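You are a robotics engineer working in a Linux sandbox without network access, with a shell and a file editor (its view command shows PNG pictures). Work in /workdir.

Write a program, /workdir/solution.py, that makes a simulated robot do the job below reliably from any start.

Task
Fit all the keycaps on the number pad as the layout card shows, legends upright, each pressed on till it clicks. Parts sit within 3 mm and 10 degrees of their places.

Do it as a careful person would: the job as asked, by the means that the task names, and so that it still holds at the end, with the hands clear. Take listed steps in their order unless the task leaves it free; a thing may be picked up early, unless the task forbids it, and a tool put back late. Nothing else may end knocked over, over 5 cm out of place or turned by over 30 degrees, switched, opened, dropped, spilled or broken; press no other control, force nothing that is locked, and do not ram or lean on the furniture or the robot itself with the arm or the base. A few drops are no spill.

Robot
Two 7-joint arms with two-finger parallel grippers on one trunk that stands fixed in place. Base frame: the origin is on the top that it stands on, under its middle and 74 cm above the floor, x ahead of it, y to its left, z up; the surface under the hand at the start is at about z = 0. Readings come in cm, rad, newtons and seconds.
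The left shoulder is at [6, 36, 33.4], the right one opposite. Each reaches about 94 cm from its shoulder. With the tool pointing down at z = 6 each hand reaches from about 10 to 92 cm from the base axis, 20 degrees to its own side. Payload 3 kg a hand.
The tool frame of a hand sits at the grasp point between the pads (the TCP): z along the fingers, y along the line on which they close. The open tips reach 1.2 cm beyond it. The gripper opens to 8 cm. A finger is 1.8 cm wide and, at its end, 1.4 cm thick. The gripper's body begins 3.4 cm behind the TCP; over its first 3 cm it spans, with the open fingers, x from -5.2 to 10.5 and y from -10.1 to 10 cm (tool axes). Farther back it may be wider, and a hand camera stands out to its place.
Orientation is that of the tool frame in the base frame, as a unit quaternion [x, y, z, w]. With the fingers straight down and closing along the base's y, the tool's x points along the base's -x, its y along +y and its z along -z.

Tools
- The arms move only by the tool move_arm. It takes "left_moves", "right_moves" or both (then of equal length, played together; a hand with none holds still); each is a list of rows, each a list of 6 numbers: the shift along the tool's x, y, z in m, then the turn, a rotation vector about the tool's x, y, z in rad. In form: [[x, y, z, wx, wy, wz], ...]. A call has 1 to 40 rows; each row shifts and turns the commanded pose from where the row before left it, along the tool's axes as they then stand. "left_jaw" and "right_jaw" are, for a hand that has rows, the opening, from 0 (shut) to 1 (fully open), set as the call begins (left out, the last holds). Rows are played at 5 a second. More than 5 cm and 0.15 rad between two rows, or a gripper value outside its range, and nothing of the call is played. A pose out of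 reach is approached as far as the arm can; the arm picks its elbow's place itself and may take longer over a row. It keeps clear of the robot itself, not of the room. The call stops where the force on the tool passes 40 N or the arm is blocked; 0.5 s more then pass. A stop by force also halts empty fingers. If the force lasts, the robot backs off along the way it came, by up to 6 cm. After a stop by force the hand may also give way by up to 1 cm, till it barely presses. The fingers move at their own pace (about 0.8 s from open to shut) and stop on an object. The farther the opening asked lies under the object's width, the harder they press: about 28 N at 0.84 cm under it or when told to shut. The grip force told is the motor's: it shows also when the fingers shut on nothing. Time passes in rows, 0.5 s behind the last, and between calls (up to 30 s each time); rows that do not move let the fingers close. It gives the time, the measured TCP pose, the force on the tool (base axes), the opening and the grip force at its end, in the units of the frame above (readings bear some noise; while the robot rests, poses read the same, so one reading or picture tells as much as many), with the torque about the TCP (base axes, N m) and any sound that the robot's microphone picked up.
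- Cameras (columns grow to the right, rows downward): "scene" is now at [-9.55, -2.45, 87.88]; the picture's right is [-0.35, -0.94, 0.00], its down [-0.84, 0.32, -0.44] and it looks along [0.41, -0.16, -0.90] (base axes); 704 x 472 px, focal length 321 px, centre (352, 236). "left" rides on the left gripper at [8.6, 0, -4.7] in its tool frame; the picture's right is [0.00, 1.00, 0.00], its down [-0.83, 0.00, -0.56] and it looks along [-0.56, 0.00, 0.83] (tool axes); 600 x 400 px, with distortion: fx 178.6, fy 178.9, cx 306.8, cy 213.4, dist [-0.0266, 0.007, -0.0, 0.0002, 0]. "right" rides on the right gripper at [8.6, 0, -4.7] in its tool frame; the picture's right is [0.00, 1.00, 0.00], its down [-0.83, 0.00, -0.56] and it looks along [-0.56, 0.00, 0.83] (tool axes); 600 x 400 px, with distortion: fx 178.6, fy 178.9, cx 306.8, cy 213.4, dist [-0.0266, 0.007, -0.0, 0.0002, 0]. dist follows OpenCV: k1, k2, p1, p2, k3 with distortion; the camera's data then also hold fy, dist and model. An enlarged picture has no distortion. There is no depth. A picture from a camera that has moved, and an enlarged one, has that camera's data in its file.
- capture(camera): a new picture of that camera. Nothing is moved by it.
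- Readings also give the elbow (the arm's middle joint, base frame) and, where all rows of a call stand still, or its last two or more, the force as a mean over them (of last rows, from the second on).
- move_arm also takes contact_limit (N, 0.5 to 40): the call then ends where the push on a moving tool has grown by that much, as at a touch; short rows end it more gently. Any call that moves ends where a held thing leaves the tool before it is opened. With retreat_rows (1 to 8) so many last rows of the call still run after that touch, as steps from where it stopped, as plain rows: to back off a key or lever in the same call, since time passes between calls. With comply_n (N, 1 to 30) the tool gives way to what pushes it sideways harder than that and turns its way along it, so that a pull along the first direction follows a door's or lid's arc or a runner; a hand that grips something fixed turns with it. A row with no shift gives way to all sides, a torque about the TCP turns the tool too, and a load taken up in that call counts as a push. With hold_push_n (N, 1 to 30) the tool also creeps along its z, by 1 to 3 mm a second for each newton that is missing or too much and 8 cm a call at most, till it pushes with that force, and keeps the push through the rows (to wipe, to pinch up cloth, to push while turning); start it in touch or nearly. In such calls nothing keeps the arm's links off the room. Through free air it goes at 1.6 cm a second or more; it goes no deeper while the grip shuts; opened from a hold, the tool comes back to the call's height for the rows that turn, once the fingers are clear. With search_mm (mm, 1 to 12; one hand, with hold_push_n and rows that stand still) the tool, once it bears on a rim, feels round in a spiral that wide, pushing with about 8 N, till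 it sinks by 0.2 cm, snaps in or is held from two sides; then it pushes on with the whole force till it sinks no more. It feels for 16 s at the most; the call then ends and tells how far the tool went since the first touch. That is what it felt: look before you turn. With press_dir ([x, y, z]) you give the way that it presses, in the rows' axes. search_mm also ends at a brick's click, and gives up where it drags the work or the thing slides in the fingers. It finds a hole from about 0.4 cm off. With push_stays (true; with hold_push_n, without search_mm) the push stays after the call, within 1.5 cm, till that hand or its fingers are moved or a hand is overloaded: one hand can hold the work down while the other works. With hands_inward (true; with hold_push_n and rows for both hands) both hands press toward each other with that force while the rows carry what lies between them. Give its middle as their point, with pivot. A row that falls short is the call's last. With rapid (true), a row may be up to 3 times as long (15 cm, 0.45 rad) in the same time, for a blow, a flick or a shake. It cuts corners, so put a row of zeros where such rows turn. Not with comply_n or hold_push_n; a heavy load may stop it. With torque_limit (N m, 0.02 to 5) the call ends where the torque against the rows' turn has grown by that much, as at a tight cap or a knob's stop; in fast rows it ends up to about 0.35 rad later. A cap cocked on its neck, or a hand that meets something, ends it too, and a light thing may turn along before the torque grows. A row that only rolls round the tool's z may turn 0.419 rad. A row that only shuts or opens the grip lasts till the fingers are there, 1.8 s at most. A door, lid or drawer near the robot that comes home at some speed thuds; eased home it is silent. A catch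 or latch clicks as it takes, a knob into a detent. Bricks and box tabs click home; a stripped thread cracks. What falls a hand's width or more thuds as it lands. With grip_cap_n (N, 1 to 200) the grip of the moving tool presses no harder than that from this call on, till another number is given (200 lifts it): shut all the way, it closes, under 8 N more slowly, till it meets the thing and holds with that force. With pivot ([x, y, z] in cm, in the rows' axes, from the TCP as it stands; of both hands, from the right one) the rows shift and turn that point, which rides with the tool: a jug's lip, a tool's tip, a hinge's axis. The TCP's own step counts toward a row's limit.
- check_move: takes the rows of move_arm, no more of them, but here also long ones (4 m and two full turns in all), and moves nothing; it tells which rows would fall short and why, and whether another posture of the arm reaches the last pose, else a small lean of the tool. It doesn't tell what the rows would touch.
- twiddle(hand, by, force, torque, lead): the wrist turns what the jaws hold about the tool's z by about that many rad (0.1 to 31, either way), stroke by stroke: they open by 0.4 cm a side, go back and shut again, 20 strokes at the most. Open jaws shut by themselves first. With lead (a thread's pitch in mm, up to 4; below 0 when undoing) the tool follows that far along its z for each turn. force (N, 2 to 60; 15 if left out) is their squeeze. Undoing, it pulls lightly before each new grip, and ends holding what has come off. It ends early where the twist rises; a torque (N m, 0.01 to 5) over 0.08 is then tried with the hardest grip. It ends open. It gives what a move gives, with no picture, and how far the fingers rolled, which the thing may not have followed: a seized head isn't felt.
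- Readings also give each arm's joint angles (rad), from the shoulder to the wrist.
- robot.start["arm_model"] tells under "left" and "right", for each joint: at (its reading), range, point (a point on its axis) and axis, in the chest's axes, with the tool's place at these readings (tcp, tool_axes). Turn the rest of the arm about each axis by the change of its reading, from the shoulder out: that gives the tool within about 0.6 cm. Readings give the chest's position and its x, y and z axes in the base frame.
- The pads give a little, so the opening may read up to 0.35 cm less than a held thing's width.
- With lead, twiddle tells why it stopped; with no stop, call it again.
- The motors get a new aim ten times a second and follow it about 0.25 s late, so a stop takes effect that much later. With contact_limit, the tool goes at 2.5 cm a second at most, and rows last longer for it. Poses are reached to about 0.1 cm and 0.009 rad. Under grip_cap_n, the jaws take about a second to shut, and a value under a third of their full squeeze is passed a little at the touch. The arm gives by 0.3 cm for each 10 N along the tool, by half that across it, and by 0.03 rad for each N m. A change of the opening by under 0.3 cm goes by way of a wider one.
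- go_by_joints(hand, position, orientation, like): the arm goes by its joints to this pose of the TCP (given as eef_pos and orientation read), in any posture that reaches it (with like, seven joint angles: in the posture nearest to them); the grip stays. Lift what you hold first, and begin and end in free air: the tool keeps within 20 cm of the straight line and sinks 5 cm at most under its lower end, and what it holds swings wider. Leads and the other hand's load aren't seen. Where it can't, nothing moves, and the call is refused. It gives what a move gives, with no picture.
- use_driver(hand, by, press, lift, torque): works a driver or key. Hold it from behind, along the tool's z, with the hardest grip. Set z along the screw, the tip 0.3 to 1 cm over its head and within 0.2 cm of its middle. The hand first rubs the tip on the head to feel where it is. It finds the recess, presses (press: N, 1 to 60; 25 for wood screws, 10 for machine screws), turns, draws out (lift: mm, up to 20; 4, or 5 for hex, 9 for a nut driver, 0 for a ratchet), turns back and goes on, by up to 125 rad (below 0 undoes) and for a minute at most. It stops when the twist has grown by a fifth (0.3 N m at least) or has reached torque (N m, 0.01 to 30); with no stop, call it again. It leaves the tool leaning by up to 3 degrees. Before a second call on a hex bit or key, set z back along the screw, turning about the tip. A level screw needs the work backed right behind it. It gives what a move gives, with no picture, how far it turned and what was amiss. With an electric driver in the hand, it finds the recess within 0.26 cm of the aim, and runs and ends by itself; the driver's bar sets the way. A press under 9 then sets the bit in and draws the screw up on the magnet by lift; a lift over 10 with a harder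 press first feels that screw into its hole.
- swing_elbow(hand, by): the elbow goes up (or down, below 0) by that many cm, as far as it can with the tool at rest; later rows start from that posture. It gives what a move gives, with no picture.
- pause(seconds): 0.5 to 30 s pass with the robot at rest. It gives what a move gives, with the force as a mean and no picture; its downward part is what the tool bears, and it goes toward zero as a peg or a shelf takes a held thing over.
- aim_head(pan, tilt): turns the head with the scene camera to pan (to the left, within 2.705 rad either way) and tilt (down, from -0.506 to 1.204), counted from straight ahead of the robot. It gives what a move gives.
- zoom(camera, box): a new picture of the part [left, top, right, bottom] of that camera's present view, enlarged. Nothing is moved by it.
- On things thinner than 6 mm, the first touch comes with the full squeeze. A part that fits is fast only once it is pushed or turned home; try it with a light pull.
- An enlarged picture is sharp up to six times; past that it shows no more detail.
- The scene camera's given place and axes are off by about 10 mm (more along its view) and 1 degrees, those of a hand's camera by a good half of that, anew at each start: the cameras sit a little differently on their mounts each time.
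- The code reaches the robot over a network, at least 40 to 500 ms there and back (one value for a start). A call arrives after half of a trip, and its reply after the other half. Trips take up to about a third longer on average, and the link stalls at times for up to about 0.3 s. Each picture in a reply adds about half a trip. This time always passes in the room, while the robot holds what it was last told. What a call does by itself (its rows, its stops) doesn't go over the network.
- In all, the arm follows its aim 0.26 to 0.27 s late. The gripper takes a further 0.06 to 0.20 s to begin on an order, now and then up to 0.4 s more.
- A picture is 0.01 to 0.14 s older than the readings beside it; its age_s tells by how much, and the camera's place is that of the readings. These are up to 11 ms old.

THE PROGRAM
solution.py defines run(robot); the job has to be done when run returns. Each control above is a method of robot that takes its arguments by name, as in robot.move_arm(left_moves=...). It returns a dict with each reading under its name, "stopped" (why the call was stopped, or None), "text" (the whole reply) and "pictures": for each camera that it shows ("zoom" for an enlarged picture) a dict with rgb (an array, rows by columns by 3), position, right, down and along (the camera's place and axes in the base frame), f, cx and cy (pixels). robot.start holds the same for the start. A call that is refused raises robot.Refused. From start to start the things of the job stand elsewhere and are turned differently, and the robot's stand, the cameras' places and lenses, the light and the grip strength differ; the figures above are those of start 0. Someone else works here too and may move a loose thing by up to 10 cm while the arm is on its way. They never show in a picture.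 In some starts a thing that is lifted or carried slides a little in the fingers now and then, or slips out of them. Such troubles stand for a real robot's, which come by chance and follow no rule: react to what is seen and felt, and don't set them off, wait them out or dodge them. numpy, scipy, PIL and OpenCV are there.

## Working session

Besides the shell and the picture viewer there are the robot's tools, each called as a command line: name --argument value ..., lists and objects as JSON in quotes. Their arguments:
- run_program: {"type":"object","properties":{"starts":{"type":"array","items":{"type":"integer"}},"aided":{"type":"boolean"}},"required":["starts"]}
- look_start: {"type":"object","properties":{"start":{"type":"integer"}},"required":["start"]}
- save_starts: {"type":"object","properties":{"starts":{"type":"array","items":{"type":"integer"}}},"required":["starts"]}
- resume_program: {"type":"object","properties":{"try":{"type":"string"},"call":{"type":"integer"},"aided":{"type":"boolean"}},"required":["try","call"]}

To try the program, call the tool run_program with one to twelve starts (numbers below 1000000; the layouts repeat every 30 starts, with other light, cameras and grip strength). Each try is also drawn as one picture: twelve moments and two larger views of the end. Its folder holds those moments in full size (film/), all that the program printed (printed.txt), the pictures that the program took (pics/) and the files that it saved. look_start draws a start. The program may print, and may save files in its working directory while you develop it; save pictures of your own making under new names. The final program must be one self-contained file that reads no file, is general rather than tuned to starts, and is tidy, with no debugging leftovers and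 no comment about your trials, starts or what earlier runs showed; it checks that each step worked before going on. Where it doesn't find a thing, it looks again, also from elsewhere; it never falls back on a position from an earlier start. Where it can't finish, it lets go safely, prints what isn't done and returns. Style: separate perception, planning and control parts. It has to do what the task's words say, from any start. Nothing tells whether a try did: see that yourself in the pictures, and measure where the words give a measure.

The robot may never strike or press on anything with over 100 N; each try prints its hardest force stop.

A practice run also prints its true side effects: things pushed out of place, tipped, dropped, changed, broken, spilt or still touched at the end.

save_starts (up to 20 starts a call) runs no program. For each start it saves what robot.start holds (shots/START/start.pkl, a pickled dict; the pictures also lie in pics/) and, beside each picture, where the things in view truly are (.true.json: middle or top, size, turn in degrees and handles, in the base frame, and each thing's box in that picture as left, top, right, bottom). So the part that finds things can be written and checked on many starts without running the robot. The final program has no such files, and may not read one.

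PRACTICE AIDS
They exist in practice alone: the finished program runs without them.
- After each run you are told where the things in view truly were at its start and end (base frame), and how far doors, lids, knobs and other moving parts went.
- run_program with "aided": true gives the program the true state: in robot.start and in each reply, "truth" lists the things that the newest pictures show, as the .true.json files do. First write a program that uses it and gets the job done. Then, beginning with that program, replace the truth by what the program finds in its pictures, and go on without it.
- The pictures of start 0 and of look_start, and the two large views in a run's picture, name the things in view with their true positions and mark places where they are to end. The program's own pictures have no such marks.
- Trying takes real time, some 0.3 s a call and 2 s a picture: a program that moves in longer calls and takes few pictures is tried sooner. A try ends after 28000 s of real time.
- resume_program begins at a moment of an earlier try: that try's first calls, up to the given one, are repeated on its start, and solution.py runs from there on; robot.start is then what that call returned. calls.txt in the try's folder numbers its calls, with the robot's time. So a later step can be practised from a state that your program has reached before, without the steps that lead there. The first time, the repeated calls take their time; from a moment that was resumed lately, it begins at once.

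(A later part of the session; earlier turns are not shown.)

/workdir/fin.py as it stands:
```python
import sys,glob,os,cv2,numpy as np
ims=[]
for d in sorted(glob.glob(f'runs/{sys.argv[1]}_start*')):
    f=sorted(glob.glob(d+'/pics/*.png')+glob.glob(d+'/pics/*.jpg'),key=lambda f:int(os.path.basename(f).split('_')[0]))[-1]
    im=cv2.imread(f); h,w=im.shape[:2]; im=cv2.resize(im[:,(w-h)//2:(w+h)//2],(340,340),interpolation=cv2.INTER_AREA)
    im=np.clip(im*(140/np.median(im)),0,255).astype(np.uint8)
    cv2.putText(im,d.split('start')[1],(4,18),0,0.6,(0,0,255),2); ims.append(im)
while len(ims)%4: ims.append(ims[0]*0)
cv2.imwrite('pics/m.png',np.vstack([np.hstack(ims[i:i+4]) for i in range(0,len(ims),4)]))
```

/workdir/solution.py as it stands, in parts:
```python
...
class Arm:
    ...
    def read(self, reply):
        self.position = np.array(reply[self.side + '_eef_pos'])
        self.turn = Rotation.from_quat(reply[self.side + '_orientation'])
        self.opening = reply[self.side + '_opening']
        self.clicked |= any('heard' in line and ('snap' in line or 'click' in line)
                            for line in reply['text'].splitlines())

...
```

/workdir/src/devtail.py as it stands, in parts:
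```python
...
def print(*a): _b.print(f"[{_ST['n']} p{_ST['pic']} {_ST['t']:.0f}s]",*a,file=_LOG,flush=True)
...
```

View /workdir/pics/fin054.png

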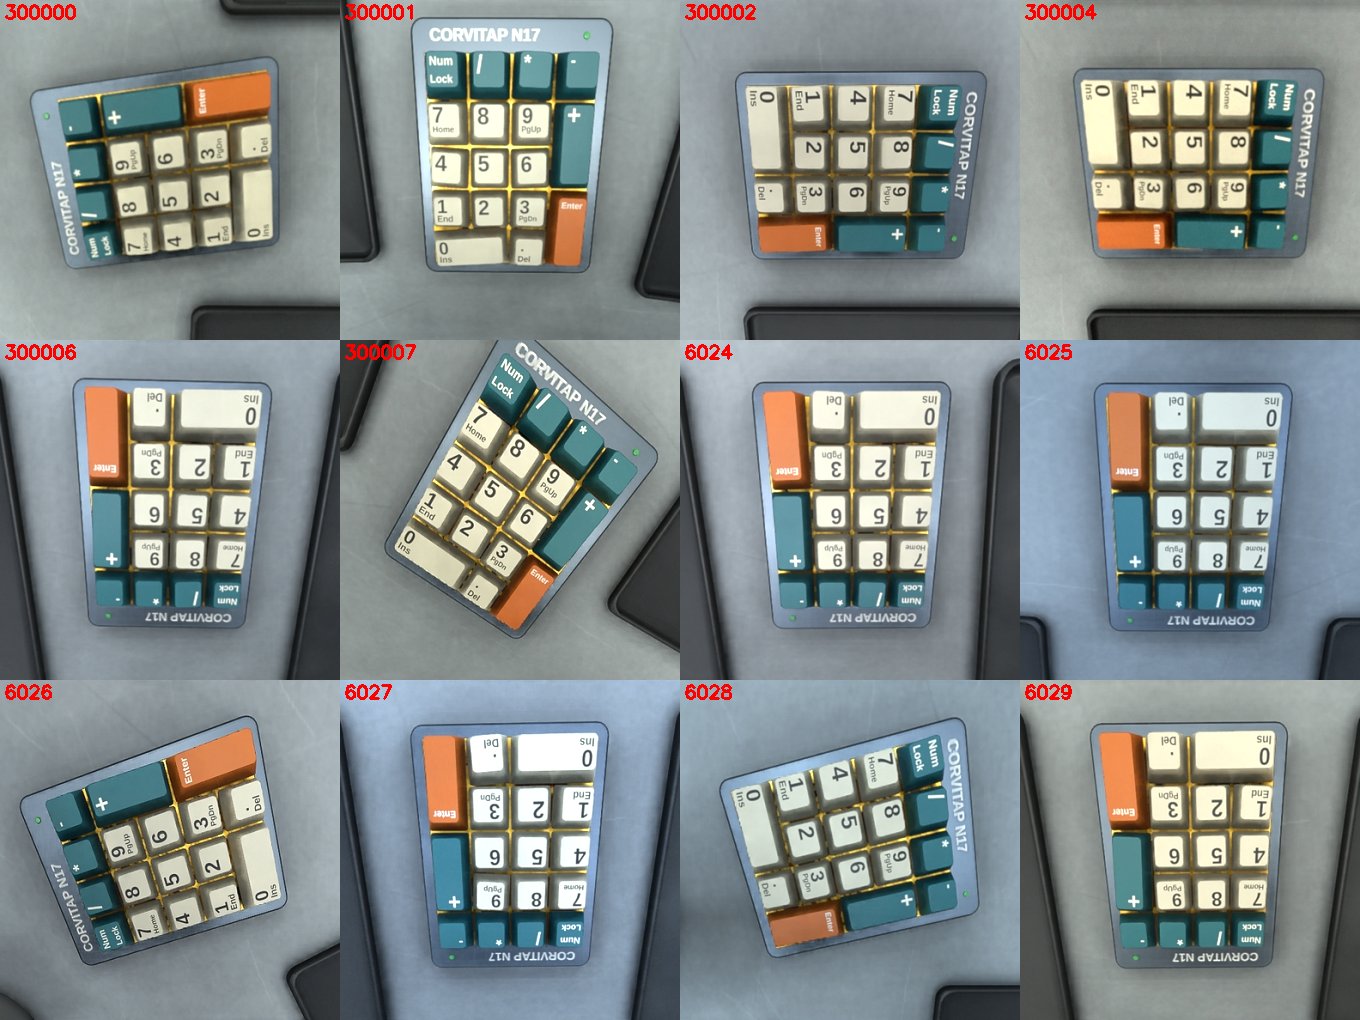

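run_program --starts '[750008,750010,750012,750015,750016,750018]'

```text
start 750008: the program ran to its end; ended at 901 s after 600 calls; force stops 0; side effects: none; picture: runs/055_start750008/film.png
truly, at the start (base frame, cm): number pad middle [27.8, -1.5, 1.1], turned -90.0 degrees; num lock keycap middle [40.9, 2.0, 0.6], turned -27.0 degrees; slash keycap middle [12.6, -4.6, 0.6], turned -62.0 degrees; star keycap middle [17.6, -6.4, 0.6], turned -60.0 degrees; seven keycap middle [25.2, -25.1, 1.0], turned -166.0 degrees; eight keycap middle [16.2, 13.8, 0.6], turned -143.0 degrees; plus keycap middle [23.7, -17.6, 1.0], turned -45.0 degrees; four keycap middle [19.5, -21.3, 1.0], turned -109.0 degrees; one keycap middle [31.1, 12.2, 1.0], turned 125.0 degrees; two keycap middle [35.9, -10.1, 0.6], turned 172.0 degrees; three keycap middle [34.2, 16.5, 1.0], turned 177.0 degrees; enter keycap middle [52.4, 19.0, 0.6], turned 145.0 degrees; zero keycap middle [14.6, -21.4, 1.0], turned -79.0 degrees; dot keycap middle [42.2, -11.0, 0.6], turned -116.0 degrees; layout card middle [56.9, -7.8, 13.3], turned -89.0 degrees; stem middle [31.2, 1.4, 2.4], slid to -0.0 (shut 0.0, open 0.4)
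truly, at the end (base frame, cm): number pad middle [28.0, -1.4, 1.1], turned -90.0 degrees; num lock keycap middle [31.5, 1.5, 2.8], turned -90.0 degrees; slash keycap middle [31.5, -0.4, 2.8], turned -93.0 degrees; star keycap middle [31.5, -2.3, 2.8], turned -90.0 degrees; minus keycap middle [31.4, -4.2, 2.8], turned -93.0 degrees; seven keycap middle [29.6, 1.5, 2.8], turned -90.0 degrees; eight keycap middle [29.6, -0.4, 2.8], turned -92.0 degrees; nine keycap middle [29.5, -2.3, 2.8], turned -90.0 degrees; plus keycap middle [28.6, -4.2, 2.8], turned -90.0 degrees; four keycap middle [27.7, 1.5, 2.8], turned -92.0 degrees; five keycap middle [27.7, -0.4, 2.8], turned -93.0 degrees; six keycap middle [27.6, -2.3, 2.8], turned -90.0 degrees; one keycap middle [25.8, 1.5, 2.8], turned -89.0 degrees; two keycap middle [25.8, -0.4, 2.8], turned -91.0 degrees; three keycap middle [25.7, -2.3, 2.8], turned -91.0 degrees; enter keycap middle [24.8, -4.2, 2.8], turned -90.0 degrees
truly, parts that move: stem slides from 0 (shut) to 4 (open) mm: -0 at the start, -0 to 4 on the way, -0 at the end
Setback: the cap is not where it was seen.
All the caps are fitted.

start 750010: the program ran to its end; ended at 1149 s after 717 calls; force stops 0; side effects: none; picture: runs/055_start750010/film.png
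truly, at the start (base frame, cm): number pad middle [27.8, 3.5, 1.1], turned -90.0 degrees; num lock keycap middle [45.6, -15.6, 0.6], turned -43.0 degrees; slash keycap middle [35.7, 23.4, 1.0], turned 41.0 degrees; star keycap middle [28.6, -18.0, 1.0], turned 97.0 degrees; minus keycap middle [15.4, 6.4, 0.6], turned 145.0 degrees; seven keycap middle [34.6, -18.4, 1.0], turned -173.0 degrees; eight keycap middle [7.3, -7.4, 0.6], turned 13.0 degrees; nine keycap middle [13.9, 16.0, 0.6], turned -144.0 degrees; plus keycap middle [42.8, 5.8, 0.6], turned 71.0 degrees; four keycap middle [31.5, -26.9, 0.6], turned 177.0 degrees; five keycap middle [42.6, -7.9, 0.6], turned -149.0 degrees; six keycap middle [33.7, 27.4, 1.0], turned 147.0 degrees; one keycap middle [14.4, -8.6, 0.6], turned 54.0 degrees; two keycap middle [28.7, -6.3, 1.0], turned 123.0 degrees; three keycap middle [43.6, 29.5, 0.6], turned -2.0 degrees; enter keycap middle [42.6, 12.3, 0.6], turned -7.0 degrees
truly, at the end (base frame, cm): number pad middle [27.8, 3.5, 1.1], turned -90.0 degrees; num lock keycap middle [31.2, 6.4, 2.8], turned -91.0 degrees; slash keycap middle [31.2, 4.5, 2.8], turned -90.0 degrees; star keycap middle [31.2, 2.6, 2.8], turned -90.0 degrees; minus keycap middle [31.2, 0.7, 2.8], turned -90.0 degrees; seven keycap middle [29.3, 6.4, 2.8], turned -90.0 degrees; eight keycap middle [29.3, 4.5, 2.8], turned -91.0 degrees; nine keycap middle [29.3, 2.6, 2.8], turned -90.0 degrees; plus keycap middle [28.4, 0.7, 2.8], turned -91.0 degrees; four keycap middle [27.4, 6.4, 2.8], turned -90.0 degrees; five keycap middle [27.4, 4.5, 2.8], turned -89.0 degrees; six keycap middle [27.4, 2.6, 2.8], turned -90.0 degrees; one keycap middle [25.5, 6.4, 2.8], turned -90.0 degrees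; two keycap middle [25.5, 4.5, 2.8], turned -90.0 degrees; three keycap middle [25.5, 2.6, 2.8], turned -89.0 degrees; enter keycap middle [24.6, 0.7, 2.8], turned -92.0 degrees
Setback: the fingers did not close on the cap as planned.
All the caps are fitted.

start 750012: the program ran to its end; ended at 1500 s after 1142 calls; force stops 0; side effects: none; picture: runs/055_start750012/film.png
truly, at the start (base frame, cm): number pad middle [27.8, -6.5, 1.1], turned -90.0 degrees; num lock keycap middle [36.8, -9.7, 0.6], turned -60.0 degrees; slash keycap middle [42.3, 15.2, 0.6], turned -7.0 degrees; star keycap middle [35.7, -36.7, 0.6], turned 76.0 degrees; minus keycap middle [16.8, -0.6, 0.6], turned 95.0 degrees; seven keycap middle [34.6, -28.4, 1.0], turned -173.0 degrees; eight keycap middle [30.1, -23.8, 1.0], turned 93.0 degrees; nine keycap middle [44.7, -1.8, 0.6], turned 83.0 degrees; plus keycap middle [42.1, -10.4, 0.6], turned 169.0 degrees; four keycap middle [25.1, -38.5, 0.6], turned -121.0 degrees; five keycap middle [9.7, 11.9, 0.6], turned 102.0 degrees; one keycap middle [43.0, 7.8, 0.6], turned -104.0 degrees; two keycap middle [40.0, -3.7, 0.6], turned -33.0 degrees; three keycap middle [29.7, 15.8, 1.0], turned 122.0 degrees; enter keycap middle [13.5, 22.4, 0.6], turned -94.0 degrees; zero keycap middle [24.5, -23.4, 1.0], turned -87.0 degrees
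truly, at the end (base frame, cm): number pad middle [27.8, -6.4, 1.1], turned -90.0 degrees; num lock keycap middle [31.2, -3.6, 2.8], turned -89.0 degrees; slash keycap middle [31.2, -5.5, 2.8], turned -90.0 degrees; star keycap middle [31.2, -7.4, 2.8], turned -90.0 degrees; minus keycap middle [31.2, -9.3, 2.8], turned -90.0 degrees; seven keycap middle [29.3, -3.6, 2.8], turned -90.0 degrees; eight keycap middle [29.3, -5.5, 2.8], turned -90.0 degrees; nine keycap middle [29.3, -7.4, 2.8], turned -90.0 degrees; plus keycap middle [28.4, -9.3, 2.8], turned -89.0 degrees; four keycap middle [27.4, -3.6, 2.8], turned -90.0 degrees; five keycap middle [27.4, -5.5, 2.8], turned -90.0 degrees; six keycap middle [27.4, -7.4, 2.8], turned -92.0 degrees; one keycap middle [25.5, -3.6, 2.8], turned -93.0 degrees; two keycap middle [25.5, -5.5, 2.8], turned -90.0 degrees; three keycap middle [25.5, -7.4, 2.8], turned -90.0 degrees; enter keycap middle [24.5, -9.3, 2.8], turned -90.0 degrees
Setback: the cap is not where it was seen.
Setback: the left arm was stopped in row 7 (left hand): the held thing left the tool.
Setback: the left arm was stopped in row 7 (left hand): the held thing left the tool.
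Setback: the cap is not where it was seen.
All the caps are fitted.

start 750015: the program ran to its end; ended at 1191 s after 848 calls; force stops 0; side effects: none; picture: runs/055_start750015/film.png
truly, at the start (base frame, cm): number pad middle [27.8, 3.5, 1.1], turned -90.0 degrees; num lock keycap middle [41.6, 16.7, 0.6], turned 143.0 degrees; slash keycap middle [41.7, 7.9, 0.6], turned 117.0 degrees; star keycap middle [18.8, -1.2, 0.6], turned 50.0 degrees; minus keycap middle [18.5, -5.3, 0.6], turned 87.0 degrees; seven keycap middle [35.6, -18.9, 1.0], turned -173.0 degrees; eight keycap middle [42.1, -29.7, 0.6], turned -170.0 degrees; nine keycap middle [24.3, 13.6, 1.0], turned -135.0 degrees; plus keycap middle [14.9, -19.7, 0.6], turned -18.0 degrees; four keycap middle [30.2, -24.9, 0.6], turned 141.0 degrees; five keycap middle [14.3, -3.2, 0.6], turned -43.0 degrees; six keycap middle [38.5, 3.8, 0.6], turned 76.0 degrees; one keycap middle [32.2, 20.7, 1.0], turned 74.0 degrees; two keycap middle [16.9, 8.7, 0.6], turned -55.0 degrees; three keycap middle [19.1, 21.9, 0.6], turned 45.0 degrees; enter keycap middle [11.8, 2.9, 0.6], turned -16.0 degrees
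truly, at the end (base frame, cm): number pad middle [27.8, 3.5, 1.1], turned -90.0 degrees; num lock keycap middle [31.2, 6.3, 2.8], turned -90.0 degrees; slash keycap middle [31.2, 4.4, 2.8], turned -90.0 degrees; star keycap middle [31.2, 2.5, 2.8], turned -90.0 degrees; minus keycap middle [31.2, 0.6, 2.8], turned -92.0 degrees; seven keycap middle [29.3, 6.3, 2.8], turned -90.0 degrees; eight keycap middle [29.3, 4.4, 2.8], turned -90.0 degrees; nine keycap middle [29.3, 2.5, 2.8], turned -90.0 degrees; plus keycap middle [28.4, 0.6, 2.8], turned -90.0 degrees; four keycap middle [27.4, 6.3, 2.8], turned -90.0 degrees; five keycap middle [27.4, 4.4, 2.8], turned -90.0 degrees; six keycap middle [27.4, 2.5, 2.8], turned -90.0 degrees; one keycap middle [25.5, 6.3, 2.8], turned -89.0 degrees; two keycap middle [25.5, 4.4, 2.8], turned -90.0 degrees; three keycap middle [25.5, 2.5, 2.8], turned -91.0 degrees; enter keycap middle [24.6, 0.6, 2.8], turned -90.0 degrees
Setback: the right arm was stopped in row 11 (right hand): the held thing left the tool.
Setback: the fingers did not close on the cap as planned.
Setback: the cap is not where it was seen.
Setback: there is no room for the fingers.
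Setback: a finger met something.
All the caps are fitted.

start 750016: the program ran to its end; ended at 1116 s after 710 calls; force stops 0; side effects: none; picture: runs/055_start750016/film.png
truly, at the start (base frame, cm): number pad middle [30.9, 4.9, 1.1], turned -91.0 degrees; num lock keycap middle [16.1, -10.1, 0.6], turned -124.0 degrees; slash keycap middle [41.6, -0.9, 0.6], turned -82.0 degrees; star keycap middle [17.2, 13.7, 0.6], turned 37.0 degrees; minus keycap middle [26.4, -27.8, 0.6], turned -37.0 degrees; seven keycap middle [34.6, -18.4, 1.0], turned -173.0 degrees; eight keycap middle [45.7, -22.5, 0.6], turned -111.0 degrees; nine keycap middle [40.6, 21.3, 0.6], turned 154.0 degrees; plus keycap middle [8.3, -15.9, 0.6], turned 86.0 degrees; four keycap middle [41.1, 4.7, 0.6], turned -178.0 degrees; five keycap middle [7.1, 20.4, 0.6], turned 3.0 degrees; six keycap middle [16.7, 7.6, 0.6], turned 131.0 degrees; one keycap middle [21.3, 1.0, 0.6], turned -179.0 degrees; two keycap middle [42.5, -29.0, 0.6], turned 67.0 degrees; three keycap middle [23.9, 19.0, 1.0], turned 63.0 degrees; enter keycap middle [8.9, 6.3, 0.6], turned -48.0 degrees
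truly, at the end (base frame, cm): number pad middle [30.9, 4.9, 1.1], turned -91.0 degrees; num lock keycap middle [34.4, 7.7, 2.8], turned -89.0 degrees; slash keycap middle [34.3, 5.8, 2.8], turned -91.0 degrees; star keycap middle [34.3, 3.9, 2.8], turned -91.0 degrees; minus keycap middle [34.3, 2.0, 2.8], turned -89.0 degrees; seven keycap middle [32.5, 7.8, 2.8], turned -91.0 degrees; eight keycap middle [32.4, 5.8, 2.8], turned -88.0 degrees; nine keycap middle [32.4, 3.9, 2.8], turned -90.0 degrees; plus keycap middle [31.5, 2.0, 2.8], turned -91.0 degrees; four keycap middle [30.6, 7.8, 2.8], turned -90.0 degrees; five keycap middle [30.5, 5.9, 2.8], turned -90.0 degrees; six keycap middle [30.5, 4.0, 2.8], turned -91.0 degrees; one keycap middle [28.7, 7.8, 2.8], turned -90.0 degrees; two keycap middle [28.6, 5.9, 2.8], turned -90.0 degrees; three keycap middle [28.6, 4.0, 2.8], turned -91.0 degrees; enter keycap middle [27.6, 2.1, 2.8], turned -90.0 degrees
Setback: the right arm was stopped in row 10 (right hand): the held thing left the tool.
Setback: the right arm was stopped in row 7 (right hand): the held thing left the tool.
All the caps are fitted.

start 750018: the program ran to its end; ended at 1337 s after 713 calls; force stops 0; side effects: none; picture: runs/055_start750018/film.png
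truly, at the start (base frame, cm): number pad middle [21.1, 3.3, 1.1], turned -5.0 degrees; num lock keycap middle [12.6, 11.9, 0.6], turned 120.0 degrees; slash keycap middle [44.4, -8.2, 0.6], turned 82.0 degrees; star keycap middle [29.1, -20.9, 1.0], turned -129.0 degrees; minus keycap middle [37.8, -26.8, 0.6], turned 173.0 degrees; seven keycap middle [34.6, -18.4, 1.0], turned -173.0 degrees; eight keycap middle [37.5, 1.7, 0.6], turned -105.0 degrees; nine keycap middle [34.7, 30.7, 0.6], turned -78.0 degrees; plus keycap middle [15.1, -13.7, 0.6], turned -48.0 degrees; four keycap middle [43.6, -19.1, 0.6], turned -106.0 degrees; five keycap middle [40.9, 12.5, 0.6], turned 48.0 degrees; six keycap middle [30.3, 31.2, 0.6], turned 73.0 degrees; one keycap middle [16.4, 21.7, 0.6], turned -152.0 degrees; two keycap middle [19.8, -25.9, 0.6], turned 86.0 degrees; three keycap middle [33.2, 5.3, 0.6], turned 55.0 degrees; enter keycap middle [23.8, 21.7, 1.0], turned 94.0 degrees
truly, at the end (base frame, cm): number pad middle [21.1, 3.3, 1.1], turned -5.0 degrees; num lock keycap middle [18.5, 6.9, 2.8], turned -5.0 degrees; slash keycap middle [20.4, 6.8, 2.8], turned -4.0 degrees; star keycap middle [22.3, 6.6, 2.8], turned -6.0 degrees; minus keycap middle [24.2, 6.5, 2.8], turned -4.0 degrees; seven keycap middle [18.4, 5.0, 2.8], turned -5.0 degrees; eight keycap middle [20.3, 4.9, 2.8], turned -6.0 degrees; nine keycap middle [22.2, 4.7, 2.8], turned -5.0 degrees; plus keycap middle [24.0, 3.6, 2.8], turned -5.0 degrees; four keycap middle [18.2, 3.1, 2.8], turned -6.0 degrees; five keycap middle [20.1, 3.0, 2.8], turned -4.0 degrees; six keycap middle [22.0, 2.8, 2.8], turned -5.0 degrees; one keycap middle [18.1, 1.2, 2.8], turned -5.0 degrees; two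 keycap middle [20.0, 1.1, 2.8], turned -4.0 degrees; three keycap middle [21.9, 0.9, 2.8], turned -5.0 degrees; enter keycap middle [23.7, -0.2, 2.8], turned -4.0 degrees
Setback: the right arm was stopped in row 6 (right hand): the held thing left the tool.
All the caps are fitted.
```

```bash
cd /workdir; python3 fin.py 055; cp pics/m.png pics/fin055.png; md5sum solution.py runs/05[345]_*/solution.py | awk '{print $1}' | uniq -c; cat runs/05[345]_*/printed.txt | sed -E 's/the (left|right) arm was stopped in row [0-9]+ \([a-z]+ hand\): //' | sort | uniq -c; echo tries with slips: $(grep -l "left the tool" runs/05[345]_*/printed.txt | wc -l); echo layouts: $(ls -d runs/05[345]_* | sed 's/.*start//' | awk '{print $1%30}' | sort -u | wc -l); grep -nE "truth|open\(|pickle" solution.py; awk 'length>120' solution.py | wc -l
```

```text
     31 7db4675056fb43d4d1e43539a03e39f3
     30 All the caps are fitted.
      1 Setback: a finger met something.
      3 Setback: something lies in the way on the pad.
      1 Setback: the cap does not lie right on its stem.
     16 Setback: the cap is not where it was seen.
      2 Setback: the fingers did not close on the cap as planned.
      1 Setback: the hand was stopped at fine work.
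     17 Setback: the held thing left the tool.
      2 Setback: the right arm fell short.
      1 Setback: there is no room for the fingers.
tries with slips: 12
layouts: 30
0
```

View /workdir/pics/fin055.png

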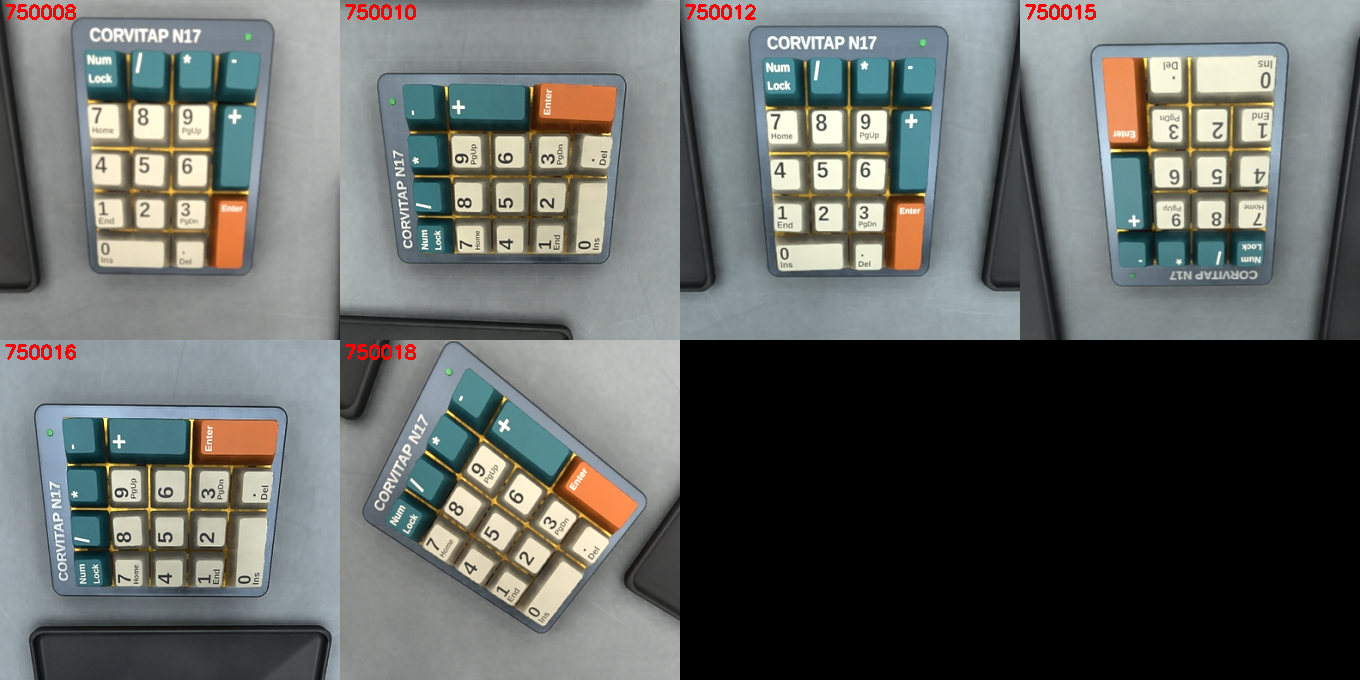

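```bash
cd /workdir && md5sum solution.py old/final_053.py && python3 -c "import ast;ast.parse(open('solution.py').read());print('parses')" && wc solution.py && grep -nE "open\(|truth|pickle|np\.load|imread|imwrite|\.save\(" solution.py; grep -nE "^(import|from) " solution.py
```

```text
7db4675056fb43d4d1e43539a03e39f3  solution.py
7db4675056fb43d4d1e43539a03e39f3  old/final_053.py
parses
 1974 11299 95105 solution.py
5:import re
6:from contextlib import suppress
7:from dataclasses import dataclass, replace
8:from itertools import product
10:import cv2
11:import numpy as np
12:from scipy.optimize import least_squares, linear_sum_assignment
13:from scipy.spatial.transform import Rotation
```

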